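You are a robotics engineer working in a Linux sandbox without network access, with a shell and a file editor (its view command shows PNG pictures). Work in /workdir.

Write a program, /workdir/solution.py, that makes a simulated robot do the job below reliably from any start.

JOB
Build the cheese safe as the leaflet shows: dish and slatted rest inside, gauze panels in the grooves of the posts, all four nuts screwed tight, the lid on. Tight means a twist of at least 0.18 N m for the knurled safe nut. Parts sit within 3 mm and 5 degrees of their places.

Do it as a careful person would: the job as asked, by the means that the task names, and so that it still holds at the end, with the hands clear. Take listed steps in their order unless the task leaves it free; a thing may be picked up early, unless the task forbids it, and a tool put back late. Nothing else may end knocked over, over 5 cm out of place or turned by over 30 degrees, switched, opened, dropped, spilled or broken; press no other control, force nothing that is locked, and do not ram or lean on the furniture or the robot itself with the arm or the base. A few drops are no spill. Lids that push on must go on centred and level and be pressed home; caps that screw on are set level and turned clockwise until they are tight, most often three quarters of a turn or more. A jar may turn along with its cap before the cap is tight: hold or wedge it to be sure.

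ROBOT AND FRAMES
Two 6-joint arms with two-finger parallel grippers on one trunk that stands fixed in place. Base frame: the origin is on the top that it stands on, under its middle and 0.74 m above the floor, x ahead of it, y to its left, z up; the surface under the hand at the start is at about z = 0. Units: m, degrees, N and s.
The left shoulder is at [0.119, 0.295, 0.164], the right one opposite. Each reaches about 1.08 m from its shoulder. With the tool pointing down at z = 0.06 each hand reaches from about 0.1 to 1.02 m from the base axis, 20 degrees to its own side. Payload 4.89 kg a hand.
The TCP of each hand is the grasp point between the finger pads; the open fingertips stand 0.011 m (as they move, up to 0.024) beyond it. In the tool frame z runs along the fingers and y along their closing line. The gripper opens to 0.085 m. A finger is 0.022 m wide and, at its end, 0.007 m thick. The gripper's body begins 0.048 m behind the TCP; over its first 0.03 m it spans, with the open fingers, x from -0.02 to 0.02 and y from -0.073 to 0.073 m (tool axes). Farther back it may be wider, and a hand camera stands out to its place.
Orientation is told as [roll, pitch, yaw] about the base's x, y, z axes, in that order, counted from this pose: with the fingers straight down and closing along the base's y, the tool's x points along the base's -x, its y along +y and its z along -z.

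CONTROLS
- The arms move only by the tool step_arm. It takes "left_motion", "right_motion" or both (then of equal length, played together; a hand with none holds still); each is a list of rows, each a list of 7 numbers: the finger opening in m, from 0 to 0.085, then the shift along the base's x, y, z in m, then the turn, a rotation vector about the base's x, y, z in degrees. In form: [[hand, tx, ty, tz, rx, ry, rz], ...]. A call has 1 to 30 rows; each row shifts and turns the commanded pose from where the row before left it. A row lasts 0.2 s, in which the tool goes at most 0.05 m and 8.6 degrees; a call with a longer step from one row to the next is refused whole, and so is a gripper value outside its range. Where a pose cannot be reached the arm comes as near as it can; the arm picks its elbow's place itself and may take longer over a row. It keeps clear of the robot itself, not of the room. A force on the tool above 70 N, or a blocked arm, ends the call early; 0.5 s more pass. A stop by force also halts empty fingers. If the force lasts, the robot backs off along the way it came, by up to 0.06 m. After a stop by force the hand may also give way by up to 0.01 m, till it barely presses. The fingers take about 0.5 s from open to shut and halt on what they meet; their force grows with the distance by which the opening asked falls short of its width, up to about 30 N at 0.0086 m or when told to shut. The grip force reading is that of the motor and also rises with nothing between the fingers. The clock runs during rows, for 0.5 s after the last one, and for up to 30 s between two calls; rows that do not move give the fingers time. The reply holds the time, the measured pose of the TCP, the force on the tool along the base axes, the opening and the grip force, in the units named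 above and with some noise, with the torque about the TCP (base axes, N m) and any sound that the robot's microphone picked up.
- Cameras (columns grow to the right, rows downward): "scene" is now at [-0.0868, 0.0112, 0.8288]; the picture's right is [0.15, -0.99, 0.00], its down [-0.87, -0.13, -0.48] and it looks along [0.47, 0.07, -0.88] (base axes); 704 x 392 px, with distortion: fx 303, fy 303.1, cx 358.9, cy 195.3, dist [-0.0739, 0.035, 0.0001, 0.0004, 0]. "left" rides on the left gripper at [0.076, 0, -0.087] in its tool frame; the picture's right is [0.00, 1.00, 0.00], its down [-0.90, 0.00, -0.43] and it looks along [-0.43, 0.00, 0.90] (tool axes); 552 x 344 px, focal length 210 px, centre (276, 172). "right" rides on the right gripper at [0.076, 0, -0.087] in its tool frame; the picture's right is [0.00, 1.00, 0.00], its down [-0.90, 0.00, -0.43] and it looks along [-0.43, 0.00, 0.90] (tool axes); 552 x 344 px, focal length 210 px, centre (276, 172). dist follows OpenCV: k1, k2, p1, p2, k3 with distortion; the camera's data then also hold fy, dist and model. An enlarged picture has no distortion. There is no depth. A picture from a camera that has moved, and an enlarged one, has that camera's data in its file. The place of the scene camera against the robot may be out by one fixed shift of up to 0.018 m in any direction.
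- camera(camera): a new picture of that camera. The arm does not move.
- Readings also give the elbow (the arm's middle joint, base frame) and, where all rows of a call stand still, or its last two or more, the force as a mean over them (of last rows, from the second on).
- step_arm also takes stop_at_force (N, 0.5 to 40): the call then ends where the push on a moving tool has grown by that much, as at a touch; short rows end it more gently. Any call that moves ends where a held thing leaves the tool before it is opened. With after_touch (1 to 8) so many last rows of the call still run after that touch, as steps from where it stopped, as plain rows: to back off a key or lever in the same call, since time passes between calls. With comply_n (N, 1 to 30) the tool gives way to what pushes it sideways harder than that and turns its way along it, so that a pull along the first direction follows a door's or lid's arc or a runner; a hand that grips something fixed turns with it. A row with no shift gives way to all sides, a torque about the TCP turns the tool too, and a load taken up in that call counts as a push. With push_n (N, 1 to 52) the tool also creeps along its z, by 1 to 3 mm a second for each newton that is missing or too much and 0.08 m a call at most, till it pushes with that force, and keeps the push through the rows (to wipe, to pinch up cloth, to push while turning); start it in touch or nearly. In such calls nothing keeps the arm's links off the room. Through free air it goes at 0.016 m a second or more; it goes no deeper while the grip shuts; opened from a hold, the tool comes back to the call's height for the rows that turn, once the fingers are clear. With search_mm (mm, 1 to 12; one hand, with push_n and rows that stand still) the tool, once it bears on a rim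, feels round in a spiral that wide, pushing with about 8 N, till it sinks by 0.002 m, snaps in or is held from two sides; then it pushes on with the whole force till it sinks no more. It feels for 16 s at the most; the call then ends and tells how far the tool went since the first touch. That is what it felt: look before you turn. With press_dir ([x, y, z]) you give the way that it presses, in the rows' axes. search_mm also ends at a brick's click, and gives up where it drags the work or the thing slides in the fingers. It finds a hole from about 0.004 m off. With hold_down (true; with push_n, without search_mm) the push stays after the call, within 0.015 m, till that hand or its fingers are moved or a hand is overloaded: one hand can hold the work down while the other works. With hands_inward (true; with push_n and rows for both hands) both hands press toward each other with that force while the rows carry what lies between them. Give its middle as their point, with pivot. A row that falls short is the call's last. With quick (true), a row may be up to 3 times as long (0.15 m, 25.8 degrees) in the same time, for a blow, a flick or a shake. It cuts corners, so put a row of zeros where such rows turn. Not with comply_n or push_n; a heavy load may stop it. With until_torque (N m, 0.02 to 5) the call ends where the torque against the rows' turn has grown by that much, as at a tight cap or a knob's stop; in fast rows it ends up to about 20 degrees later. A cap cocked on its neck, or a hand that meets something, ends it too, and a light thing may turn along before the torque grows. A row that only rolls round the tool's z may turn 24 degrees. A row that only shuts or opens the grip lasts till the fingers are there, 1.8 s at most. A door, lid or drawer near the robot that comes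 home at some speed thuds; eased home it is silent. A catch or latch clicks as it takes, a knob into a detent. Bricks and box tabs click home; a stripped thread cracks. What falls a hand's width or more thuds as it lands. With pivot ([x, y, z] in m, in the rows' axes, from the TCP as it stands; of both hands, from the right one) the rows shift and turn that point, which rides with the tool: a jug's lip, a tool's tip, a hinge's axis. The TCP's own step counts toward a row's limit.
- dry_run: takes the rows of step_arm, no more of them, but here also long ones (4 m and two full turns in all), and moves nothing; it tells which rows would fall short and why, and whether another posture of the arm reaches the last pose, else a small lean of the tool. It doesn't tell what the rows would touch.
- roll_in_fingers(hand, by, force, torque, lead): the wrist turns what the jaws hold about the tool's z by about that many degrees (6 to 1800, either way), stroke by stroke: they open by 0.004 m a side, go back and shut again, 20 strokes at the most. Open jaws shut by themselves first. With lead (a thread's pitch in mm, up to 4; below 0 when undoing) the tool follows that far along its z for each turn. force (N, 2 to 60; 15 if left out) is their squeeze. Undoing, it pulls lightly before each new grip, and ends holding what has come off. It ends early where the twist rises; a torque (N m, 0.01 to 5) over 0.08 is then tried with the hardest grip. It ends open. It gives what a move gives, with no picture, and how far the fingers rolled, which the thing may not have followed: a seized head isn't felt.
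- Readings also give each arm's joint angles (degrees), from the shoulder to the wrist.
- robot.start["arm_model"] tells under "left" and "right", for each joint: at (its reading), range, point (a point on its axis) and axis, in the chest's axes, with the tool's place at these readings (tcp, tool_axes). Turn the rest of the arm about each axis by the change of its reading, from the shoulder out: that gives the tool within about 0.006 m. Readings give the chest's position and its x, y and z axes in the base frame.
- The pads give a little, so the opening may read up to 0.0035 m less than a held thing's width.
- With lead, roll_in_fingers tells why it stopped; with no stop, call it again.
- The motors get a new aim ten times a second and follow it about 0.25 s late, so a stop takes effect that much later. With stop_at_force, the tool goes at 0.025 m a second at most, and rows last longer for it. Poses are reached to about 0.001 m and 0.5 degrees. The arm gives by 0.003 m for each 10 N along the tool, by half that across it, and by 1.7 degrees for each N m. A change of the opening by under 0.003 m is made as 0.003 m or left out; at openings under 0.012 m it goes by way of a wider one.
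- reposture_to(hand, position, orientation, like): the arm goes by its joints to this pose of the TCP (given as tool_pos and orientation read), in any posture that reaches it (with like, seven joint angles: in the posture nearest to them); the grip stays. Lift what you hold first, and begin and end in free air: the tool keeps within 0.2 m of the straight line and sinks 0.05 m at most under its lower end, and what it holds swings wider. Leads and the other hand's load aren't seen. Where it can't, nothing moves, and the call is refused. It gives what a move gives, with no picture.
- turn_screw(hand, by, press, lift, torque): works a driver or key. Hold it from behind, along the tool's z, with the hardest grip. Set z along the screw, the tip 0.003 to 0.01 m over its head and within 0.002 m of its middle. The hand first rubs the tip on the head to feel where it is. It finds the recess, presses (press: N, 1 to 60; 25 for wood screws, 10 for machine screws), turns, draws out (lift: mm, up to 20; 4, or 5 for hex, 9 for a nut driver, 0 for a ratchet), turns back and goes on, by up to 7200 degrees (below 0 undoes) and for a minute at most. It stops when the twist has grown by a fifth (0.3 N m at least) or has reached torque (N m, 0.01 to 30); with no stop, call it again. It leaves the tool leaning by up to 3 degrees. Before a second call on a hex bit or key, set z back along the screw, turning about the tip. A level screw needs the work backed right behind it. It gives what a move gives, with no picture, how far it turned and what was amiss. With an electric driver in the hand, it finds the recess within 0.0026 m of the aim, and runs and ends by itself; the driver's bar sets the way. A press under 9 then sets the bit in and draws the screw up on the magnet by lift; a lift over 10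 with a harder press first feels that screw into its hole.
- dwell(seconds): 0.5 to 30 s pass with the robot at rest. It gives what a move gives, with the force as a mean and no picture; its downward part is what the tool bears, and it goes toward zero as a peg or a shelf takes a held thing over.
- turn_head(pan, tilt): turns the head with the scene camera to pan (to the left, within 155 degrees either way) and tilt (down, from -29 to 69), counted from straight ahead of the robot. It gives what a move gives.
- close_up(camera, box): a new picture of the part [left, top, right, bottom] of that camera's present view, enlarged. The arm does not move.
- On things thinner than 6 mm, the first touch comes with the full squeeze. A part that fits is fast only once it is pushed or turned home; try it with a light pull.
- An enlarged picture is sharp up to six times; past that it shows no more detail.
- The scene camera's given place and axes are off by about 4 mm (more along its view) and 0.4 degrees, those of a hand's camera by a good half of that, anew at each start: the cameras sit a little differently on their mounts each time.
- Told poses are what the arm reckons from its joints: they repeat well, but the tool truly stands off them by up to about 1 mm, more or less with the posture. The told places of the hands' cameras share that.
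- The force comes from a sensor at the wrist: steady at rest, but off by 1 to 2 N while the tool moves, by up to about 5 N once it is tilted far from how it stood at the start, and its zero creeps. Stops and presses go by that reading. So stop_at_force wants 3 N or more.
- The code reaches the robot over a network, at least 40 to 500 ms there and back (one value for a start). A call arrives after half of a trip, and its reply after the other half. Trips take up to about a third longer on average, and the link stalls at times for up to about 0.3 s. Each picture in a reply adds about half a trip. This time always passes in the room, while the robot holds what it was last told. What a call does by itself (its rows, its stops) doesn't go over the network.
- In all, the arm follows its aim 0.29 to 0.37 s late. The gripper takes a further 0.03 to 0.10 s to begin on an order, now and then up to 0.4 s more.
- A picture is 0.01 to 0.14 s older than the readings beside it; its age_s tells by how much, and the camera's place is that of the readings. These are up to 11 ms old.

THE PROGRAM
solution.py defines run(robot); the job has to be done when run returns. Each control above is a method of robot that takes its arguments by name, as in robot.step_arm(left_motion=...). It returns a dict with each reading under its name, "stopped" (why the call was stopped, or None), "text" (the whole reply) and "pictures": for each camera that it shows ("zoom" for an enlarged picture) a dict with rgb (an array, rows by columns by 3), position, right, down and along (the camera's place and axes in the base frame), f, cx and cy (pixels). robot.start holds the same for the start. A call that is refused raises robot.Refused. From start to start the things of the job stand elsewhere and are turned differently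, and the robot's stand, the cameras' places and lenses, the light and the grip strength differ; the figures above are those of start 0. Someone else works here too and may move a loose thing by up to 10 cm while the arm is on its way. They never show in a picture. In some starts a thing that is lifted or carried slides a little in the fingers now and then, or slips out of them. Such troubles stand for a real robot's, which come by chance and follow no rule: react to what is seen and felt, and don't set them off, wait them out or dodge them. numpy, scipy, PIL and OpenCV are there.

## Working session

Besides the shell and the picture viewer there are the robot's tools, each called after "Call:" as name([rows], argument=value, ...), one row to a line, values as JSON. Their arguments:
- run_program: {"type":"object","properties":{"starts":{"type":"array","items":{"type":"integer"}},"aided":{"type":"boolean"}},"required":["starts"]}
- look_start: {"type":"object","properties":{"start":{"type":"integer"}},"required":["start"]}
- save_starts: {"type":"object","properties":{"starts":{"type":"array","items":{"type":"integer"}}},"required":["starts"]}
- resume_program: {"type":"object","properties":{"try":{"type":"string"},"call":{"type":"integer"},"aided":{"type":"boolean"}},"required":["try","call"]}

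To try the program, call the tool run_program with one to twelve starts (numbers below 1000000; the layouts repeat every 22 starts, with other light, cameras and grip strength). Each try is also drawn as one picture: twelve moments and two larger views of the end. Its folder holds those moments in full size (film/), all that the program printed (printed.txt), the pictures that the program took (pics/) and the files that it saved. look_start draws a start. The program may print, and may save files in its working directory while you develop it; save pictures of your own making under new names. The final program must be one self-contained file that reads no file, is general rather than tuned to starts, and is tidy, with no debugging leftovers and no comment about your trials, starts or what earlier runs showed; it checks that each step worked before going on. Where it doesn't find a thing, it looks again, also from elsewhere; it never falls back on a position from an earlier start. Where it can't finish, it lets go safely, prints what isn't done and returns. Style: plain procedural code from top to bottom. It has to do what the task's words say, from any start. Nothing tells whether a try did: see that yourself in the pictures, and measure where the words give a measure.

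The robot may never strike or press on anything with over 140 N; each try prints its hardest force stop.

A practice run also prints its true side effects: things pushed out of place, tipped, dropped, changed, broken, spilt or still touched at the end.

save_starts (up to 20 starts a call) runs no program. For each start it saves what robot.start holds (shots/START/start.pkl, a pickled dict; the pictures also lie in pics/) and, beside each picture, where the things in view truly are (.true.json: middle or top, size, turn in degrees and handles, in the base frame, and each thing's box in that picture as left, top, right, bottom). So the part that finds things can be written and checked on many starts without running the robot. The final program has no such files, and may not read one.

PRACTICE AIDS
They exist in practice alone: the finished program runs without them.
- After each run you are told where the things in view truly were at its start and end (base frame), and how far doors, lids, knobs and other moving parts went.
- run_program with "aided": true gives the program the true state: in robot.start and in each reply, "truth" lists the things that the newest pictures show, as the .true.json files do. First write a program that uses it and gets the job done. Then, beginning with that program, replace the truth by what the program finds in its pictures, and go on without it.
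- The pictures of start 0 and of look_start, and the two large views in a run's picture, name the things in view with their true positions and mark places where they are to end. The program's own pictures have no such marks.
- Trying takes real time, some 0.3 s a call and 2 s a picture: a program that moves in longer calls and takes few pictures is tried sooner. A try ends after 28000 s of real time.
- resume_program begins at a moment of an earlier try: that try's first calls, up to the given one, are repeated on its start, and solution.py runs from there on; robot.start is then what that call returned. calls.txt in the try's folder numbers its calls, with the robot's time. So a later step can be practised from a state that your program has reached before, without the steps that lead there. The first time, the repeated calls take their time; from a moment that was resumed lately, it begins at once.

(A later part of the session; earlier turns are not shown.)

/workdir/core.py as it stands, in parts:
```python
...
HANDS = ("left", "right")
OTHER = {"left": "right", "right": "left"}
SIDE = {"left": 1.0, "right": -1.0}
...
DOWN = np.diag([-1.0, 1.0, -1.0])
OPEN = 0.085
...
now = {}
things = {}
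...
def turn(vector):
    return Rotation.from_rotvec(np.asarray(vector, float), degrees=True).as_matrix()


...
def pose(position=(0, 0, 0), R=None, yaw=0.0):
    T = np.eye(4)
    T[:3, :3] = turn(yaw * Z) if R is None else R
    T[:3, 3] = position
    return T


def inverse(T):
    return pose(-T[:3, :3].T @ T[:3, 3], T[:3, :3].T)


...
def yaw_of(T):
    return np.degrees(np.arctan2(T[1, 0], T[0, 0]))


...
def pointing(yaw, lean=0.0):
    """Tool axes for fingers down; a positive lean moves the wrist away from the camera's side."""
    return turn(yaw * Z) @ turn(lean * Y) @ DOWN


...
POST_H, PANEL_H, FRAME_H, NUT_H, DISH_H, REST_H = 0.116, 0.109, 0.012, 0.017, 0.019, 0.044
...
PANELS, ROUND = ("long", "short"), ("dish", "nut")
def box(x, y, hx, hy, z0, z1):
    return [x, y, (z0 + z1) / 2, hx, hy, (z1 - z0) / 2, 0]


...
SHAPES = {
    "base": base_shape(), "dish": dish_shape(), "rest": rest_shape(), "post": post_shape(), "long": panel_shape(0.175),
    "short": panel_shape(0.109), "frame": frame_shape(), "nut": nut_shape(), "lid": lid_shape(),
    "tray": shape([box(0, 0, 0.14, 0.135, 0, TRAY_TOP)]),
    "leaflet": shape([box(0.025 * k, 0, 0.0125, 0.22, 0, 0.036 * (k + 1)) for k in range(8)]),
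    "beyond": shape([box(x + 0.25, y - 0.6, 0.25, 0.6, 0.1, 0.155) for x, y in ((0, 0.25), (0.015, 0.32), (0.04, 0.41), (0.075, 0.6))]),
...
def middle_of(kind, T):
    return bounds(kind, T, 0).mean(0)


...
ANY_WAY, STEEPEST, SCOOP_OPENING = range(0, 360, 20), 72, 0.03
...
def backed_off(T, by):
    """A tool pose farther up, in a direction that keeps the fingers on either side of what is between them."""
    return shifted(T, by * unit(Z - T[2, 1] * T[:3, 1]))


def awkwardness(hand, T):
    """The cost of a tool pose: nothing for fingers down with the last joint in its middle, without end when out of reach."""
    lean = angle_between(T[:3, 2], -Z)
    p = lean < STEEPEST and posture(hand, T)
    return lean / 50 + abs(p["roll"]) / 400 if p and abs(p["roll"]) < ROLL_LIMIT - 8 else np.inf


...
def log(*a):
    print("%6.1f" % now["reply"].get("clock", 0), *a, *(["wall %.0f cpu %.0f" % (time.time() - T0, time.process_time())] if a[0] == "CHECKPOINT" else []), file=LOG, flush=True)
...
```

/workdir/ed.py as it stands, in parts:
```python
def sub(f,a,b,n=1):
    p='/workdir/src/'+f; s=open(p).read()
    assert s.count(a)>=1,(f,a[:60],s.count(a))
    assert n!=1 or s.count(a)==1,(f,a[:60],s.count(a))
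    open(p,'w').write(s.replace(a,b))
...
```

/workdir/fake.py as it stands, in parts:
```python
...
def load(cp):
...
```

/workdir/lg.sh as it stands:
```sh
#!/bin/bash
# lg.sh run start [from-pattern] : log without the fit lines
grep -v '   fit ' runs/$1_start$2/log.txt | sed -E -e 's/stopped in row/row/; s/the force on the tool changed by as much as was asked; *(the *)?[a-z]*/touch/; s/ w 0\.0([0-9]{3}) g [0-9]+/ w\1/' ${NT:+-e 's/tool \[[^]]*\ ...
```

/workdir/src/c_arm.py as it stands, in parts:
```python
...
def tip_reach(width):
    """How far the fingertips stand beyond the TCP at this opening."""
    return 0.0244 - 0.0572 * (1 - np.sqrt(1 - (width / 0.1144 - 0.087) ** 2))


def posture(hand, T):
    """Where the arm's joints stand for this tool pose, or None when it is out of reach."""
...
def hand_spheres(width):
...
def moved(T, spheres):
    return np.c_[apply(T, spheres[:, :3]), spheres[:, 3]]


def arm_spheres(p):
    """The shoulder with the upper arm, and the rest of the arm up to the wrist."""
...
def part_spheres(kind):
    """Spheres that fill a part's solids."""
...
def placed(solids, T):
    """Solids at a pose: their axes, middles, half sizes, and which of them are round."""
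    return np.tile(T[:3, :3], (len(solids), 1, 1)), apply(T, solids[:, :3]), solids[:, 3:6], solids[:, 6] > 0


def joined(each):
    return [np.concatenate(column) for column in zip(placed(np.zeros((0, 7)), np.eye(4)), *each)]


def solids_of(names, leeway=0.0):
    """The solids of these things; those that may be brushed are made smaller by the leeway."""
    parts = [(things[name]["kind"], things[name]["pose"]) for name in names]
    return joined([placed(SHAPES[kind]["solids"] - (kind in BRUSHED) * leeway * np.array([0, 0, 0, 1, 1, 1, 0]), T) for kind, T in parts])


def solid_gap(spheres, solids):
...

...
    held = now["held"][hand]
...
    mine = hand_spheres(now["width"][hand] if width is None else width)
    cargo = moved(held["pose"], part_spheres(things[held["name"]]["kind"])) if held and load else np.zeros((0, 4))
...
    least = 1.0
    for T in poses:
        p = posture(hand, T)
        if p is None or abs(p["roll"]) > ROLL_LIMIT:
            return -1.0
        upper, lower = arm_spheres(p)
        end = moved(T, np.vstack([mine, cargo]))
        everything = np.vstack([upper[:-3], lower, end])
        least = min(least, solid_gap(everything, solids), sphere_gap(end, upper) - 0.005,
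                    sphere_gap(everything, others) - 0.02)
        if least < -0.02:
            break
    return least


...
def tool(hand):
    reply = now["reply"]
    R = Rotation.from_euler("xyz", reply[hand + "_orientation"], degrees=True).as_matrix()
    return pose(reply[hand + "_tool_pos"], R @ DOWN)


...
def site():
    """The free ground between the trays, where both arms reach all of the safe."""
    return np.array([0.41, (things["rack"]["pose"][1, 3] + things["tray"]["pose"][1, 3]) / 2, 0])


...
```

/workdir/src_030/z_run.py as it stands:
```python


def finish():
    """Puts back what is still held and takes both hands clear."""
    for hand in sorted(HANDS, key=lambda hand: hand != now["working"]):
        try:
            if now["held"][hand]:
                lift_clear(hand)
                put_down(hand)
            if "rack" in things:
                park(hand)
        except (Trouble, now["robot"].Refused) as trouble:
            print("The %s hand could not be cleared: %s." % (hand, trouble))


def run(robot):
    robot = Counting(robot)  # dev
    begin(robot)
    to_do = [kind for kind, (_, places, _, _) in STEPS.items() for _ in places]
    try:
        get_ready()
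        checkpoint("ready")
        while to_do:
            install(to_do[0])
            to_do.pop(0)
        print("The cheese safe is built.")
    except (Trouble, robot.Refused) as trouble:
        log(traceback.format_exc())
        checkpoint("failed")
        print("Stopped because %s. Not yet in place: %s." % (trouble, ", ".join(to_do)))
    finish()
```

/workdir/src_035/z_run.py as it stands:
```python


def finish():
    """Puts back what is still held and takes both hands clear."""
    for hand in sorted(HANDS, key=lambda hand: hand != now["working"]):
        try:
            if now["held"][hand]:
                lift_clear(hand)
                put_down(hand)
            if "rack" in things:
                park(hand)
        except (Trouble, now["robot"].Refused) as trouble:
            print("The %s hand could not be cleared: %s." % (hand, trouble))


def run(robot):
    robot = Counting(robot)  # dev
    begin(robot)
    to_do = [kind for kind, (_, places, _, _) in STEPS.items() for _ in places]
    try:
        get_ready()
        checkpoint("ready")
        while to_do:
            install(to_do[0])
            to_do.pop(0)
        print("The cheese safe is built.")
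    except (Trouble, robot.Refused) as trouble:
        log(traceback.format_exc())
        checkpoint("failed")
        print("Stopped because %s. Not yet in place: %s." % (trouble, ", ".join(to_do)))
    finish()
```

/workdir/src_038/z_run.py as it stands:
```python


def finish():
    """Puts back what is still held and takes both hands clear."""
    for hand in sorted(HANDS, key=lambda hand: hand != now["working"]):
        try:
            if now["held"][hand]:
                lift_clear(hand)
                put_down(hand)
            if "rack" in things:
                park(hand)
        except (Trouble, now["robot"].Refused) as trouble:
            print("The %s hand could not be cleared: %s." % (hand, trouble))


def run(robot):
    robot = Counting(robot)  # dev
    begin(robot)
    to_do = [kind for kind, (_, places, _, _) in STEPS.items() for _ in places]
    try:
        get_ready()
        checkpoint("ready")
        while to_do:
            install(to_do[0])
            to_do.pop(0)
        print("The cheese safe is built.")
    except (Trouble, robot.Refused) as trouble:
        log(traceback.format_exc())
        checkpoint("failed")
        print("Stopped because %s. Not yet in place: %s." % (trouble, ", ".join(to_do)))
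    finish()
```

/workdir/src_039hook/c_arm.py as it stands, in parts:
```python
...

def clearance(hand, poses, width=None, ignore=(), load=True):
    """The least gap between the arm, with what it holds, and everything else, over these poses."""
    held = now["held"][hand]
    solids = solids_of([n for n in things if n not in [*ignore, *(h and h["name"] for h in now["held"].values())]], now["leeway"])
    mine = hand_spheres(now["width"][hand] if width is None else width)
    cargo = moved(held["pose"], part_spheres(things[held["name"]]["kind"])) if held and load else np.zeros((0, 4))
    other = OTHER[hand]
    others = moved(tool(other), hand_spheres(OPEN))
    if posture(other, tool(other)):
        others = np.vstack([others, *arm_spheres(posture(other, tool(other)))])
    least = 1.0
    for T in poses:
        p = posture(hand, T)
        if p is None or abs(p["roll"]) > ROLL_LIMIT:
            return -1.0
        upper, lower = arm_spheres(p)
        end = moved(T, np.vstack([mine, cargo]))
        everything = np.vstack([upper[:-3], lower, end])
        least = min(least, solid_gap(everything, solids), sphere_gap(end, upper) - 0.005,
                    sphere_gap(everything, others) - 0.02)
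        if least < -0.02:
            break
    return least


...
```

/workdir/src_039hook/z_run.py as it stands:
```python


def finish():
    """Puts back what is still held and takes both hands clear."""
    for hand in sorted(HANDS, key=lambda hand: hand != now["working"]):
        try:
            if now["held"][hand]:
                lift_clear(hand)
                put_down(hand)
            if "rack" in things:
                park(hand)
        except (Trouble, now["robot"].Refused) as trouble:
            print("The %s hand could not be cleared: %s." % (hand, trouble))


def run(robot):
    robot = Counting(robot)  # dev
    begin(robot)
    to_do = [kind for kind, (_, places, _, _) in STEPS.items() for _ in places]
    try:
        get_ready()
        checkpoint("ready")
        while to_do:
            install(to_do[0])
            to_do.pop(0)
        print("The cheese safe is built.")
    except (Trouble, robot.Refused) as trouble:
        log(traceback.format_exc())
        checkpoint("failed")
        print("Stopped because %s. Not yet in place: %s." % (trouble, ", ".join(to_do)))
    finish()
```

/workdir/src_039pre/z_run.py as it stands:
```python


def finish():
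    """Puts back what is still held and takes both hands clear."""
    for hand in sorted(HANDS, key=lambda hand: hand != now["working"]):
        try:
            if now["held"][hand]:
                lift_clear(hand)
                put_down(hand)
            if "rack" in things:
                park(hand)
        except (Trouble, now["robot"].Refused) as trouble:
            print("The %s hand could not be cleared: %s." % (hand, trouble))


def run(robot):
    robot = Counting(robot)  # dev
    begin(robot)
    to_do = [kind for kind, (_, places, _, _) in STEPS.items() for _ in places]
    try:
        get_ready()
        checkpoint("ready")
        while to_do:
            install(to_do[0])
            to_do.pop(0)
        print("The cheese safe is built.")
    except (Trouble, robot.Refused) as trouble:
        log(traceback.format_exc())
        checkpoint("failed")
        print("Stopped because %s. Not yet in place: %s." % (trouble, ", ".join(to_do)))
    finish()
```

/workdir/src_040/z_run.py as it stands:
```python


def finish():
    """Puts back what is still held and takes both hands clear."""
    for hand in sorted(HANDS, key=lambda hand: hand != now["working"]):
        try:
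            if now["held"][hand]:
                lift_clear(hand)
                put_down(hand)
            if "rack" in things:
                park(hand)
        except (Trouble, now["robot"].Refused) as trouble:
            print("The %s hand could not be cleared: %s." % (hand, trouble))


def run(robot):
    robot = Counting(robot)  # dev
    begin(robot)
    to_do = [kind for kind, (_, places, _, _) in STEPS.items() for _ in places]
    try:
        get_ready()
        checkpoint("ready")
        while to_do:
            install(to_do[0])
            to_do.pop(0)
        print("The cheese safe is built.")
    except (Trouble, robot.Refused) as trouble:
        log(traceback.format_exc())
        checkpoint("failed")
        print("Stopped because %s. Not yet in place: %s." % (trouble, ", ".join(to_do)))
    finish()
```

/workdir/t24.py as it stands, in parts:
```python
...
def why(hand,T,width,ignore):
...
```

```bash
cd /workdir && W=200 ./lg.sh 040 276 SLIP | grep -v option | head -60; grep -h "scoop" runs/03[5-8]*/log.txt runs/040*/log.txt | grep -c "scoop plan"; grep -A2 "scooped" runs/03[5-8]*/log.txt runs/040*/log.txt | grep closed | cut -c1-170
```

```text
 203.6 SLIP rest tool [555.8 485.0 99.6 | 1.0 0.1 88.1] F [-0.3, -0.1, -1.2] T [0.0, -0.04, 0.0] w000 row 10 (left hand): the held thing left the tool; None
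 203.6 TROUBLE the rest slipped out of the fingers
 203.6 CHECKPOINT trouble rest call 95 wall 697 cpu 38
 218.0 inspected rest 2 [559.6 485.2 7.0 | 0.0 0.0 88.3] 0.55 hunt [0.57 0.39 0.26]
 224.9 plan rest cost 0.33 [0.0 0.0 57.3 | 0.0 0.0 0.0]
 232.3 at grasp rest [-0.5 -0.4 -1.3 | 0.2 -0.1 -0.1] tool [559.8 485.6 66.3 | 0.5 -0.4 88.4] F [-0.8, -0.4, -0.7] T [0.05, -0.1, 0.01] w259
 233.5 closed tool [559.9 485.6 66.4 | 0.7 -0.1 88.3] F [-0.6, -0.8, 0.3] T [0.16, -0.15, 0.0] w180
 246.1 side view [0.3 0.5 -0.5 | -0.0 0.0 0.0] 0.59
 246.1 held rest [0.1 -0.0 0.4 | 0.3 0.5 -0.1] 0.57 wide [-0.0 -0.1 0.4 | 0.3 1.1 0.0] 0.61 SLID
 248.4 side view [0.1 0.4 -0.3 | -0.0 0.0 -0.0] 0.58
 248.4 held rest [0.1 0.1 -0.4 | 0.2 -0.1 -0.0] 0.61 wide [0.1 0.1 -0.3 | 0.2 -0.2 0.0] 0.60 
 248.4 lined up [0.2 -0.1 19.6 | -0.1 -0.1 -0.0] safe [410.8 100.0 0.7 | -0.1 0.1 90.0]
 248.4 CHECKPOINT rest lined up call 125 wall 848 cpu 48
 254.1 STOP row 9 (left hand): touch tool [410.1 99.2 73.3 | 0.6 -0.4 -90.0] F [-0.6, 0.3, -0.6] T [-0.04, -0.11, -0.01] w180 
 254.1 entry 5 radius 0.0018 False [-0.0 -0.6 -1.1 | -0.0 0.3 0.1] tool [410.1 99.2 73.3 | 0.6 -0.4 -90.0] F [-0.6, 0.3, -0.6] T [-0.04, -0.11, -0.01] w180
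 255.5 STOP row 4 (left hand): touch tool [410.2 99.2 73.2 | 0.6 -0.3 -90.0] F [-0.5, 0.4, 0.5] T [-0.02, -0.05, -0.02] w180 
 255.5 seated [-0.1 -0.5 -1.2 | -0.0 0.4 0.1] tool [410.2 99.2 73.2 | 0.6 -0.3 -90.0] F [-0.5, 0.4, 0.5] T [-0.02, -0.05, -0.02] w180
 258.9 placed rest [-0.1 -0.2 -0.9 | 0.1 0.2 0.1] 0.52
 258.9 CHECKPOINT rest done call 132 wall 892 cpu 48
 260.6 plan post 4 cost 0.61 [0.0 0.0 116.0 | 0.0 0.0 90.0]
 260.6 plan post 4 cost 0.91 [-0.0 -4.2 117.5 | 0.0 15.0 -90.0]
 273.7 at grasp post 4 [-0.3 0.2 0.7 | 0.1 -0.2 0.2] tool [229.6 336.4 125.5 | -0.2 14.4 -0.3] F [-0.3, -1.2, -0.2] T [0.16, -0.03, -0.04] w403
 274.9 closed tool [229.6 336.3 125.7 | 0.0 14.3 0.2] F [-0.1, -0.7, -0.3] T [0.07, 0.0, -0.02] w241
 280.4 SLIP post 4 tool [317.1 265.4 287.5 | 0.2 14.4 0.1] F [0.0, -0.5, -1.2] T [0.04, 0.05, -0.02] w000 row 9 (left hand): the held thing left the tool;  None
 280.4 TROUBLE the post 4 slipped out of the fingers
 280.4 CHECKPOINT trouble post 4 call 142 wall 974 cpu 51
 294.2 spots []
 294.2 inspected post 4 2 [265.7 318.0 21.0 | -69.3 -89.3 -31.6] 0.49 hunt [0.56 0.45 0.33]
 294.2 inspected post 4 2 [286.7 423.2 29.3 | -15.0 69.2 -114.3] 0.39 hunt [0.56 0.45 0.33]
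 294.2 inspected post 4 2 [371.3 287.0 12.8 | -71.7 -5.5 89.9] 0.18 hunt [0.56 0.45 0.33]
 310.9 inspected post 4 2 [288.1 431.0 20.0 | 84.3 -3.5 -10.8] 0.46 hunt [0.57 0.38 0.37]
 344.2 inspected post 4 1 [265.8 316.6 22.8 | 1.3 -86.6 -103.3] 0.43 hunt [0.55 0.41 0.31]
 369.1 STUCK post 4 [265.8 316.6 22.8 | 1.3 -86.6 -103.3]
 369.1 CHECKPOINT stuck post 4 call 196 wall 1250 cpu 82
 372.2 plan post 5 cost 0.95 [-0.0 -4.2 117.5 | 0.0 15.0 -90.0]
 376.3 TROUBLE the post 5 is not where it was
 376.3 CHECKPOINT trouble post 5 call 202 wall 1276 cpu 83
 392.2 inspected post 5 2 [225.5 400.7 10.6 | -11.0 -0.0 -0.3] 0.49 hunt [0.44 0.36 0.28]
 398.9 plan post 5 cost 1.38 [-0.0 -8.3 117.6 | 0.0 -28.0 90.0]
 411.9 at grasp post 5 [0.1 0.3 0.1 | 0.1 0.2 0.2] tool [225.3 414.8 128.2 | 0.1 -18.1 89.5] F [-0.6, -1.7, 0.7] T [0.23, -0.04, 0.0] w400
 413.0 closed tool [225.1 414.6 128.4 | -0.1 -18.5 89.6] F [-0.5, -3.4, 0.5] T [0.23, -0.09, 0.02] w241
 420.5 side view [-0.2 0.6 -0.9 | 0.1 -0.0 -0.0] 0.60
 420.5 held post 5 [-0.7 -0.1 0.1 | -0.0 1.0 0.0] 0.47 wide [-1.2 -0.2 0.3 | -0.1 1.4 0.1] 0.47 
 423.1 side view [-0.0 0.6 -0.9 | 0.1 -0.0 -0.0] 0.60
 423.1 held post 5 [-0.2 -0.2 0.4 | -0.0 0.2 0.1] 0.47 wide [-0.3 -0.3 0.5 | -0.1 0.2 0.2] 0.47 
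 423.1 lined up [0.1 0.3 157.8 | -0.3 0.0 -0.2] safe [411.3 99.9 0.6 | -0.3 0.1 90.0]
 423.1 CHECKPOINT post 5 lined up call 233 wall 1468 cpu 93
 428.4 entry 144 radius 0.0018 True [0.6 0.7 137.9 | -0.1 -0.1 0.1] tool [339.1 195.3 270.7 | -0.6 -29.5 0.3] F [-2.2, 0.7, 0.3] T [-0.06, -0.2, -0.02] w241
 431.9 STOP row 6 (left hand): touch tool [338.2 195.5 253.8 | -0.1 -29.8 0.1] F [-0.9, 0.3, 1.0] T [0.0, -0.11, 0.02] w241 
 431.9 entry 121 radius 0.0018 False [-0.5 0.3 121.1 | 0.2 0.3 0.1] tool [338.2 195.5 253.8 | -0.1 -29.8 0.1] F [-0.9, 0.3, 1.0] T [0.0, -0.11, 0.02] w241
 440.6 entry 121 radius 0.0024 True [0.7 0.7 114.6 | -0.0 -0.1 0.1] tool [339.0 195.2 247.4 | -0.6 -29.6 0.3] F [-1.4, 0.4, 0.7] T [-0.02, -0.06, 0.01] w241
 448.6 STOP row 9 (left hand): touch tool [339.0 195.2 133.5 | -0.6 -29.7 0.3] F [-1.1, 0.7, 2.0] T [-0.05, -0.09, -0.02] w241 
 448.6 entry 5 radius 0.0018 False [0.4 0.3 0.7 | 0.1 -0.1 0.1] tool [339.0 195.2 133.5 | -0.6 -29.7 0.3] F [-1.1, 0.7, 2.0] T [-0.05, -0.09, -0.02] w241
 449.9 STOP row 4 (left hand): touch tool [339.1 195.2 133.5 | -0.6 -29.6 0.3] F [-1.0, 0.9, 1.7] T [-0.08, -0.11, -0.04] w241 
 449.9 seated [0.4 0.2 0.7 | -0.0 -0.1 0.1] tool [339.1 195.2 133.5 | -0.6 -29.6 0.3] F [-1.0, 0.9, 1.7] T [-0.08, -0.11, -0.04] w241
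 453.2 placed post 5 [0.2 -0.1 0.7 | -0.1 0.1 0.0] 0.48
 453.2 CHECKPOINT post 5 done call 246 wall 1630 cpu 93
 474.1 STUCK post 4 [265.8 316.6 22.8 | 1.3 -86.6 -103.3]
 474.1 CHECKPOINT stuck post 4 call 262 wall 1684 cpu 97
 477.1 plan post 6 cost 1.52 [-8.3 0.0 117.6 | 0.0 -28.0 0.0]
39
runs/036_start179/log.txt- 531.8 closed tool [381.5 480.7 104.6 | -55.2 51.3 1.0] F [1.6, 2.1, 0.3] T [-0.06, 0.46, 0.27] w 0.0160 g 15
runs/036_start186/log.txt- 362.2 closed tool [261.2 385.0 98.1 | 54.7 -1.7 -0.9] F [0.8, -2.0, 0.1] T [0.04, 0.09, 0.1] w 0.0000 g 29
runs/036_start186/log.txt- 452.8 closed tool [317.4 447.5 125.2 | 34.6 -1.5 -8.9] F [0.2, -2.7, 1.0] T [-0.22, 0.07, 0.1] w 0.0064 g 36
runs/036_start235/log.txt- 429.1 closed tool [442.8 228.0 115.7 | -44.4 0.0 -91.5] F [0.2, -0.1, 0.9] T [-0.04, -0.03, -0.02] w 0.0056 g 27
runs/036_start239/log.txt- 354.7 closed tool [262.1 193.8 96.6 | 54.8 -1.6 -0.8] F [0.7, 2.7, 0.1] T [-0.29, 0.11, 0.08] w 0.0060 g 36
runs/037_start250/log.txt- 355.3 closed tool [501.2 420.8 130.9 | -54.9 7.9 14.7] F [0.2, 0.3, -1.8] T [-0.19, -0.04, -0.02] w 0.0059 g 30
runs/037_start251/log.txt- 564.7 closed tool [451.6 268.6 111.9 | -44.7 9.5 -90.1] F [0.2, 0.4, -0.9] T [0.04, -0.26, -0.04] w 0.0122 g 38
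runs/037_start251/log.txt- 643.4 closed tool [447.1 230.1 113.1 | 45.1 -8.7 87.6] F [-0.9, 0.6, 0.3] T [-0.01, -0.08, -0.02] w 0.0000 g 31
runs/038_start254/log.txt- 900.3 closed tool [508.9 478.5 127.5 | -54.8 6.5 -1.0] F [-5.4, 0.7, -2.7] T [-0.32, -0.39, 0.62] w 0.0000 g 22
runs/038_start254/log.txt- 963.4 closed tool [497.9 455.5 129.5 | -54.9 6.2 -2.7] F [-5.2, 1.3, -2.3] T [-0.32, -0.36, 0.58] w 0.0059 g 26
runs/040_start268/log.txt- 646.2 closed tool [523.1 338.2 115.2 | 36.0 -0.4 48.2] F [3.1, -1.2, 0.9] T [0.1, 0.27, 0.06] w 0.0000 g 32
```

```bash
cd /workdir && cat ed.py && python3 - <<'E'
from ed import *
sub('c_arm.py','''def clearance(hand, poses, width=None, ignore=(), load=True):
    """The least gap between the arm, with what it holds, and everything else, over these poses."""
    held = now["held"][hand]
    solids = solids_of([n for n in things if n not in [*ignore, *(h and h["name"] for h in now["held"].values())]], now["leeway"])
''','''def clearance(hand, poses, width=None, ignore=(), load=True, other=None):
    """The least gap between the arm, with what it holds, and everything else, over these poses; the other tool may be given a pose."""
    held = now["held"][hand]
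    solids = solids_of([name for name in things if name not in [*ignore, held and held["name"]]], now["leeway"])
''')
sub('c_arm.py','''    other = OTHER[hand]
    others = moved(tool(other), hand_spheres(OPEN))
    if posture(other, tool(other)):
        others = np.vstack([others, *arm_spheres(posture(other, tool(other)))])
''','''    other = tool(OTHER[hand]) if other is None else other
    others = moved(other, hand_spheres(now["width"][OTHER[hand]]))
    if posture(OTHER[hand], other):
        others = np.vstack([others, *arm_spheres(posture(OTHER[hand], other))])
''')
E
cat > t44.py <<'E'
from fake import *
import io,warnings
warnings.filterwarnings('ignore')
def state(run,start,after):
    d='runs/%s_start%d'%(run,start)
    ms=re.findall(r'CHECKPOINT (?:post|long|short) \d+ done call (\d+)',open(d+'/log.txt').read())
    G=load(d+'/cp_%s.pkl'%ms[after]); G['LOG']=io.StringIO(); return G
def flat_poses(G,name,n,rng):
    globals().update({k:v for k,v in G.items() if k[:2]!='__'})
    kind=things[name]['kind']; out=[]; rack=things['rack']['pose']
    shelf=placed(np.array([box(0.22,0.01,0.055,0.13,0,0.008)]),rack)
    others=joined([solids_of([o for o in things if o not in (name,'table')]),shelf])
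    while len(out)<n:
        c=np.array([rng.uniform(.14,.62),site()[1]+rng.uniform(-.12,.42)]); yaw=rng.uniform(0,180)
        for z in (.003,.011,.021):
            T=pose((*c,z),turn(yaw*Z)@turn(90*X))@pose(-PANEL_H/2*Z)
            sp=moved(T,part_spheres(kind))
            if solid_gap(sp,others)>-0.0002:
                if z==.003 or solid_gap(np.array([[*c,z-.005,.012 if z>.02 else .001]]),others)<0: out.append(T)
                break
    return out
E
echo ok
```

```text
def sub(f,a,b,n=1):
    p='/workdir/src/'+f; s=open(p).read()
    assert s.count(a)>=1,(f,a[:60],s.count(a))
    assert n!=1 or s.count(a)==1,(f,a[:60],s.count(a))
    open(p,'w').write(s.replace(a,b))
def func(f,name,new):
    """replace a top-level function"""
    import re
    p='/workdir/src/'+f; s=open(p).read()
    a=s.index('def '+name+'('); m=re.search(r'\n\n\n(?=\S)|\n*\Z',s[a:])
    b=a+m.start()
    if new.strip(): s=s[:a]+new.strip('\n')+s[b:]
    else: s=s[:a]+s[b:].lstrip('\n')
    open(p,'w').write(s)
ok
```

```bash
cd /workdir && ./build.sh src/z_run.py && cat > t45.py <<'E'
from t44 import *
code='''
POP = [(0, 60, -0.005), (0, 60, 0.0035), (15, 45, 0.0035), (35, 22, 0.0035), (50, 20, 0.0035), (62, 20, 0.004), (62, 20, 0.012), (62, 62, 0.012)]
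POP30 = [(0, 60, -0.005), (0, 60, 0.0035), (15, 55, 0.0035), (35, 45, 0.0035), (55, 32, 0.0035), (70, 32, 0.004), (70, 32, 0.012), (70, 62, 0.012)]
STAND = [(0, 65, -0.005), (0, 65, 0.0035), (20, 65, 0.0035), (45, 65, 0.0035), (70, 68, 0.0035), (86, 76, 0.002), (86, 76, -0.02)]
def lever_way(hinge, length, roll, marks):
    way = []
    for tilt, pitch, depth in marks:
        R = turn(pitch * Y) @ np.c_[roll * Y, roll * Z, X]
        tip = turn(tilt * Y) @ (depth - length, 0, 0.0045)
        way.append(hinge @ pose(tip - R @ (0, -roll * SCOOP_OPENING / 2, tip_reach(SCOOP_OPENING)), R))
    return way
def stop_pose(lean, side, yaw):
    R = turn(side * Z) @ turn(lean * Y) @ pointing(yaw)
    corners = np.array(list(itertools.product((-0.011, 0.011), (-0.007, 0.007), [tip_reach(0)]))) @ R.T
    return pose((0.003 - corners[:, 0].min(), -corners[:, 1].mean(), 0.001 - corners[:, 2].min()), R)
def plan_lever(hand, name, marks, why):
    part, solids = things[name]["pose"], SHAPES[things[name]["kind"]]["solids"]
    half, up, options = solids[0, 3:6], np.copysign(Y, part[2, 1]), []
    away = pose((0.3, -SIDE[hand] * 2, 0.5), DOWN)
    for inward, share, roll in itertools.product((Z, -Z, X, -X), (0, 0.4, -0.4), (1, -1)):
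        along = np.cross(up, inward)
        hinge = part @ pose((Z + inward + share * along - up) * half, np.c_[inward, along, up])
        way = lever_way(hinge, 2 * abs(inward @ half), roll, marks)
        cost = max(awkwardness(hand, T) for T in way) + abs(share) + 12 * abs(inward[0]) * half[0]
        if cost < np.inf:
            options.append((cost, len(options), hinge, way))
    for cost, _, hinge, way in sorted(options):
        if clearance(hand, way, SCOOP_OPENING, [name], other=away) < 0.0002 or clearance(hand, way[2:]+[backed_off(way[0],.04)], SCOOP_OPENING, [name], other=away) < 0.003:
            continue
        why.add('A')
        tipped = placed(solids, hinge @ pose(-0.004 * X, turn(marks[-1][0] * Y)) @ inverse(hinge) @ part)
        stops = [hinge @ stop_pose(*angles) for angles in itertools.product((15, 30, 45), (0, 45, -45, 80, -80), range(0, 360, 90))]
        for c, k in sorted((awkwardness(OTHER[hand], T), k) for k, T in enumerate(stops)):
            if c < np.inf: why.add('Breach')
            if c < np.inf and solid_gap(moved(stops[k], hand_spheres(0.0)), tipped) > 0.003 and clearance(OTHER[hand], [stops[k]], 0.0, [name], other=way[0]) > 0.0002 and clearance(OTHER[hand], [backed_off(stops[k],.04)], 0.0, [name], other=away) > 0.003:
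                why.add('B')
                if clearance(hand, way[2:], SCOOP_OPENING, [name], other=stops[k]) > -0.005:
                    return cost + c
    return None
'''
rng=np.random.default_rng(int(sys.argv[1])); res=[]
for start in rng.choice([266,267,269,270,271,272,273,274,275],5,replace=False):
    G=state('040',start,int(rng.choice([3,3,4,5,6]))); exec(code,G); globals().update({k:v for k,v in G.items() if k[:2]!='__'})
    name=sorted(n for n in things if things[n]['kind'] in PANELS)[0]
    now['width']=dict.fromkeys(HANDS,0.0)
    for T in flat_poses(G,name,8,rng):
        things[name]['pose']=T; row=[]; t=time.time(); why=set()
        for marks in (POP,POP30,STAND): row.append([plan_lever(h,name,marks,why) for h in HANDS])
        m=middle_of(things[name]['kind'],T)
        res.append([any(c is not None for c in r) for r in row])
        print(start,name,'rack %.2f %.2f'%tuple(things['rack']['pose'][:2,3]),np.round(m-(0,site()[1],0),3),round(yaw_of(T)),[['-' if c is None else '%.1f'%c for c in r] for r in row],sorted(why),'%.1f'%(time.time()-t),flush=True)
res=np.array(res); print(res.mean(0),res.any(1).mean())
E
(python3 t45.py 1 > /tmp/a1.txt 2>&1 & python3 t45.py 2 > /tmp/a2.txt 2>&1; wait); cat /tmp/a1.txt /tmp/a2.txt | sed "s/'//g"
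```

```text
270 long 0 rack 0.33 0.39 [0.606 0.159 0.003] 21 [[-, -], [-, -], [-, -]] [A, B, Breach] 1.6
270 long 0 rack 0.33 0.39 [ 0.58  -0.099  0.003] 95 [[-, -], [-, -], [-, -]] [A, Breach] 3.3
270 long 0 rack 0.33 0.39 [0.551 0.345 0.021] 158 [[2.2, -], [2.0, -], [1.7, -]] [A, B, Breach] 1.1
270 long 0 rack 0.33 0.39 [0.581 0.326 0.011] 159 [[2.2, -], [2.0, -], [-, -]] [A, B, Breach] 1.6
270 long 0 rack 0.33 0.39 [0.58  0.252 0.011] 90 [[2.9, -], [2.6, 3.3], [-, -]] [A, B, Breach] 1.5
270 long 0 rack 0.33 0.39 [ 0.592 -0.011  0.003] 178 [[-, -], [-, -], [-, -]] [A, B, Breach] 1.6
270 long 0 rack 0.33 0.39 [0.148 0.147 0.003] 175 [[-, -], [-, 3.3], [-, -]] [A, B, Breach] 3.8
270 long 0 rack 0.33 0.39 [0.153 0.121 0.003] 67 [[-, -], [-, -], [-, -]] [A, B, Breach] 4.2
Traceback (most recent call last):
  File "/workdir/t45.py", line 44, in <module>
    G=state(040,start,int(rng.choice([3,3,4,5,6]))); exec(code,G); globals().update({k:v for k,v in G.items() if k[:2]!=__})
TypeError: state() takes 1 positional argument but 3 were given
269 short 2 rack 0.38 0.34 [0.212 0.114 0.003] 120 [[2.2, 2.7], [2.3, 2.5], [1.5, 1.8]] [A, B, Breach] 1.6
269 short 2 rack 0.38 0.34 [0.366 0.255 0.021] 19 [[2.9, -], [2.7, -], [2.5, 2.5]] [A, B, Breach] 2.5
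269 short 2 rack 0.38 0.34 [ 0.19  -0.011  0.003] 159 [[2.1, -], [2.2, -], [1.6, -]] [A, B, Breach] 3.6
269 short 2 rack 0.38 0.34 [ 0.244 -0.066  0.003] 7 [[2.5, 2.5], [2.3, 2.3], [-, 1.5]] [A, B, Breach] 3.2
269 short 2 rack 0.38 0.34 [ 0.234 -0.027  0.003] 33 [[3.0, -], [-, 2.3], [-, -]] [A, B, Breach] 5.4
269 short 2 rack 0.38 0.34 [0.374 0.215 0.021] 91 [[2.3, -], [2.3, 2.4], [1.6, 1.9]] [A, B, Breach] 1.6
269 short 2 rack 0.38 0.34 [0.59  0.285 0.021] 103 [[2.8, -], [2.6, 2.7], [-, 2.6]] [A, B, Breach] 3.3
269 short 2 rack 0.38 0.34 [0.16  0.04  0.003] 167 [[-, -], [-, 2.4], [1.9, 2.0]] [A, B, Breach] 3.4
Traceback (most recent call last):
  File "/workdir/t45.py", line 44, in <module>
    G=state(040,start,int(rng.choice([3,3,4,5,6]))); exec(code,G); globals().update({k:v for k,v in G.items() if k[:2]!=__})
TypeError: state() takes 1 positional argument but 3 were given
```

```bash
cd /workdir && sed -i 's/def state(run/def scene(run/' t44.py && sed -i "s/G=state('040'/G=scene('040'/" t45.py && (python3 t45.py 1 > /tmp/a1.txt 2>&1 & python3 t45.py 2 > /tmp/a2.txt 2>&1; wait); cat /tmp/a1.txt /tmp/a2.txt | sed "s/'//g; s/, / /g"
```

```text
270 long 0 rack 0.33 0.39 [0.606 0.159 0.003] 21 [[- -] [- -] [- -]] [A B Breach] 0.8
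270 long 0 rack 0.33 0.39 [ 0.58  -0.099  0.003] 95 [[- -] [- -] [- -]] [A Breach] 1.7
270 long 0 rack 0.33 0.39 [0.551 0.345 0.021] 158 [[2.2 -] [2.0 -] [1.7 -]] [A B Breach] 0.6
270 long 0 rack 0.33 0.39 [0.581 0.326 0.011] 159 [[2.2 -] [2.0 -] [- -]] [A B Breach] 0.9
270 long 0 rack 0.33 0.39 [0.58  0.252 0.011] 90 [[2.9 -] [2.6 3.3] [- -]] [A B Breach] 0.8
270 long 0 rack 0.33 0.39 [ 0.592 -0.011  0.003] 178 [[- -] [- -] [- -]] [A B Breach] 0.8
270 long 0 rack 0.33 0.39 [0.148 0.147 0.003] 175 [[- -] [- 3.3] [- -]] [A B Breach] 2.0
270 long 0 rack 0.33 0.39 [0.153 0.121 0.003] 67 [[- -] [- -] [- -]] [A B Breach] 2.2
266 short 3 rack 0.33 0.49 [0.201 0.    0.003] 101 [[- 3.3] [- 3.3] [- 2.9]] [A B Breach] 2.9
266 short 3 rack 0.33 0.49 [0.326 0.307 0.021] 109 [[3.1 -] [3.1 -] [2.5 -]] [A B Breach] 2.0
266 short 3 rack 0.33 0.49 [0.553 0.275 0.011] 108 [[2.8 -] [2.7 -] [- -]] [A B Breach] 1.0
266 short 3 rack 0.33 0.49 [ 0.156 -0.019  0.003] 121 [[- -] [- -] [- -]] [A B Breach] 4.5
266 short 3 rack 0.33 0.49 [ 0.162 -0.026  0.003] 35 [[- -] [- -] [- -]] [A B Breach] 3.8
266 short 3 rack 0.33 0.49 [0.598 0.31  0.011] 121 [[- -] [- -] [- -]] [A B Breach] 1.1
266 short 3 rack 0.33 0.49 [0.546 0.387 0.011] 4 [[2.7 -] [2.4 -] [- -]] [A B Breach] 1.8
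266 short 3 rack 0.33 0.49 [0.197 0.075 0.003] 17 [[- -] [- -] [- -]] [A B Breach] 3.5
272 long 0 rack 0.38 0.39 [0.452 0.208 0.021] 6 [[3.0 -] [2.7 -] [2.1 3.4]] [A B Breach] 1.3
272 long 0 rack 0.38 0.39 [0.244 0.104 0.003] 83 [[- -] [- -] [- -]] [A Breach] 4.0
272 long 0 rack 0.38 0.39 [0.602 0.287 0.011] 61 [[3.0 -] [2.7 2.7] [3.1 -]] [A B Breach] 1.6
272 long 0 rack 0.38 0.39 [0.203 0.089 0.003] 61 [[2.9 3.0] [2.7 3.0] [2.5 3.0]] [A B Breach] 1.9
272 long 0 rack 0.38 0.39 [0.585 0.216 0.011] 21 [[2.1 -] [2.0 3.8] [- 1.5]] [A B Breach] 1.7
272 long 0 rack 0.38 0.39 [0.528 0.305 0.021] 165 [[2.2 -] [2.4 2.7] [1.7 -]] [A B Breach] 1.7
272 long 0 rack 0.38 0.39 [0.462 0.254 0.021] 29 [[2.7 -] [2.4 2.4] [1.8 1.8]] [A B Breach] 1.7
272 long 0 rack 0.38 0.39 [ 0.151 -0.085  0.003] 174 [[- -] [2.7 -] [- -]] [A B Breach] 2.3
274 long 0 rack 0.38 0.48 [0.595 0.069 0.003] 136 [[- -] [- -] [2.1 1.9]] [A B Breach] 1.4
274 long 0 rack 0.38 0.48 [ 0.171 -0.03   0.003] 50 [[3.3 2.3] [3.0 2.3] [2.7 -]] [A B Breach] 3.2
274 long 0 rack 0.38 0.48 [ 0.165 -0.006  0.003] 25 [[- -] [- -] [- -]] [A B Breach] 4.5
274 long 0 rack 0.38 0.48 [ 0.173 -0.077  0.003] 49 [[3.6 -] [2.9 -] [2.1 2.0]] [A B Breach] 3.9
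274 long 0 rack 0.38 0.48 [0.584 0.239 0.021] 29 [[2.2 -] [2.0 -] [- -]] [A B Breach] 1.2
274 long 0 rack 0.38 0.48 [ 0.26  -0.066  0.003] 86 [[- 2.9] [- 2.9] [2.5 -]] [A B Breach] 3.1
274 long 0 rack 0.38 0.48 [0.595 0.399 0.021] 116 [[- -] [- -] [- -]] [A Breach] 1.9
274 long 0 rack 0.38 0.48 [0.273 0.107 0.003] 85 [[- -] [- -] [- -]] [A Breach] 2.1
269 short 2 rack 0.38 0.34 [0.524 0.227 0.021] 101 [[3.0 -] [2.1 3.4] [2.4 1.9]] [A B Breach] 2.2
269 short 2 rack 0.38 0.34 [ 0.579 -0.035  0.003] 136 [[- -] [- -] [- -]] [A B Breach] 0.8
269 short 2 rack 0.38 0.34 [0.602 0.023 0.003] 129 [[- -] [- -] [- -]] [A B Breach] 0.8
269 short 2 rack 0.38 0.34 [0.603 0.292 0.021] 128 [[2.8 -] [2.4 -] [2.1 -]] [A B Breach] 0.9
269 short 2 rack 0.38 0.34 [0.575 0.368 0.021] 18 [[2.2 2.6] [2.0 2.1] [- -]] [A B Breach] 1.7
269 short 2 rack 0.38 0.34 [0.219 0.048 0.003] 96 [[- 3.1] [- 2.9] [2.6 2.5]] [A B Breach] 1.6
269 short 2 rack 0.38 0.34 [0.593 0.402 0.021] 179 [[2.2 -] [2.0 -] [2.1 -]] [A B Breach] 0.8
269 short 2 rack 0.38 0.34 [0.16  0.326 0.003] 168 [[- -] [- -] [- -]] [A Breach] 0.7
[0.55  0.6   0.425] 0.625
269 short 2 rack 0.38 0.34 [0.212 0.114 0.003] 120 [[2.2 2.7] [2.3 2.5] [1.5 1.8]] [A B Breach] 1.6
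269 short 2 rack 0.38 0.34 [0.366 0.255 0.021] 19 [[2.9 -] [2.7 -] [2.5 2.5]] [A B Breach] 2.5
269 short 2 rack 0.38 0.34 [ 0.19  -0.011  0.003] 159 [[2.1 -] [2.2 -] [1.6 -]] [A B Breach] 3.7
269 short 2 rack 0.38 0.34 [ 0.244 -0.066  0.003] 7 [[2.5 2.5] [2.3 2.3] [- 1.5]] [A B Breach] 3.4
269 short 2 rack 0.38 0.34 [ 0.234 -0.027  0.003] 33 [[3.0 -] [- 2.3] [- -]] [A B Breach] 5.8
269 short 2 rack 0.38 0.34 [0.374 0.215 0.021] 91 [[2.3 -] [2.3 2.4] [1.6 1.9]] [A B Breach] 1.7
269 short 2 rack 0.38 0.34 [0.59  0.285 0.021] 103 [[2.8 -] [2.6 2.7] [- 2.6]] [A B Breach] 3.4
269 short 2 rack 0.38 0.34 [0.16  0.04  0.003] 167 [[- -] [- 2.4] [1.9 2.0]] [A B Breach] 3.4
266 long 0 rack 0.33 0.49 [0.146 0.04  0.003] 2 [[3.2 3.2] [3.0 3.0] [- -]] [A B Breach] 5.9
266 long 0 rack 0.33 0.49 [0.611 0.121 0.003] 57 [[- -] [- 3.8] [- -]] [A B Breach] 1.3
266 long 0 rack 0.33 0.49 [0.164 0.09  0.003] 66 [[- -] [- -] [- -]] [A B Breach] 3.9
266 long 0 rack 0.33 0.49 [ 0.602 -0.088  0.003] 38 [[- -] [- -] [- -]] [A Breach] 1.5
266 long 0 rack 0.33 0.49 [0.574 0.348 0.011] 143 [[- -] [- -] [- -]] [A B Breach] 1.9
266 long 0 rack 0.33 0.49 [0.181 0.018 0.003] 112 [[- -] [- -] [- -]] [A B Breach] 7.6
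266 long 0 rack 0.33 0.49 [ 0.604 -0.096  0.003] 159 [[- -] [- -] [- -]] [] 0.8
266 long 0 rack 0.33 0.49 [0.238 0.019 0.003] 84 [[- 3.0] [- 2.8] [- -]] [A B Breach] 4.1
271 short 2 rack 0.38 0.43 [0.593 0.012 0.003] 115 [[- -] [- -] [- -]] [A B Breach] 2.0
271 short 2 rack 0.38 0.43 [0.366 0.198 0.021] 113 [[2.6 -] [- -] [2.3 -]] [A B Breach] 4.3
271 short 2 rack 0.38 0.43 [0.473 0.361 0.021] 43 [[2.9 -] [- -] [- -]] [A B Breach] 5.5
271 short 2 rack 0.38 0.43 [0.214 0.091 0.003] 102 [[- -] [- 3.3] [- -]] [A B Breach] 4.5
271 short 2 rack 0.38 0.43 [0.601 0.264 0.011] 133 [[3.2 -] [2.4 -] [- -]] [A B Breach] 2.7
271 short 2 rack 0.38 0.43 [0.607 0.025 0.003] 47 [[- -] [- -] [- -]] [A B Breach] 1.9
271 short 2 rack 0.38 0.43 [ 0.597 -0.037  0.003] 93 [[- -] [- -] [- -]] [A B Breach] 3.1
271 short 2 rack 0.38 0.43 [0.494 0.356 0.021] 20 [[2.2 -] [2.0 -] [- -]] [A B Breach] 2.1
267 long 0 rack 0.38 0.39 [ 0.599 -0.028  0.003] 28 [[- -] [- -] [- -]] [A Breach] 1.9
267 long 0 rack 0.38 0.39 [0.602 0.413 0.021] 44 [[2.6 -] [2.6 -] [1.9 -]] [A B Breach] 1.2
267 long 0 rack 0.38 0.39 [ 0.171 -0.029  0.003] 65 [[2.9 -] [2.6 -] [2.1 -]] [A B Breach] 5.4
267 long 0 rack 0.38 0.39 [ 0.182 -0.039  0.003] 8 [[- -] [- 2.7] [- 1.8]] [A B Breach] 3.9
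267 long 0 rack 0.38 0.39 [0.588 0.071 0.003] 116 [[- -] [- -] [2.8 -]] [A B Breach] 2.6
267 long 0 rack 0.38 0.39 [0.216 0.019 0.003] 29 [[- -] [- -] [- -]] [A B Breach] 4.4
267 long 0 rack 0.38 0.39 [ 0.594 -0.061  0.003] 77 [[3.0 -] [- -] [- -]] [A B Breach] 1.9
267 long 0 rack 0.38 0.39 [0.58  0.376 0.021] 87 [[2.9 -] [2.7 -] [2.6 -]] [A B Breach] 1.3
270 long 0 rack 0.33 0.39 [0.58  0.321 0.011] 62 [[3.0 -] [2.7 2.8] [2.8 -]] [A B Breach] 1.2
270 long 0 rack 0.33 0.39 [0.563 0.377 0.011] 46 [[3.0 -] [3.0 -] [- -]] [A B Breach] 1.2
270 long 0 rack 0.33 0.39 [ 0.145 -0.015  0.003] 2 [[- -] [- 2.7] [- 2.1]] [A B Breach] 6.4
270 long 0 rack 0.33 0.39 [0.596 0.347 0.011] 44 [[- -] [- -] [- -]] [A Breach] 1.5
270 long 0 rack 0.33 0.39 [0.58  0.096 0.003] 94 [[2.9 -] [2.6 -] [- -]] [A B Breach] 1.2
270 long 0 rack 0.33 0.39 [ 0.152 -0.074  0.003] 74 [[- -] [3.0 -] [- -]] [A B Breach] 6.4
270 long 0 rack 0.33 0.39 [0.198 0.124 0.003] 153 [[- -] [- -] [- -]] [A Breach] 2.0
270 long 0 rack 0.33 0.39 [0.158 0.109 0.003] 127 [[- 3.5] [- 3.6] [- -]] [A B Breach] 6.1
[0.525 0.6   0.375] 0.7
```

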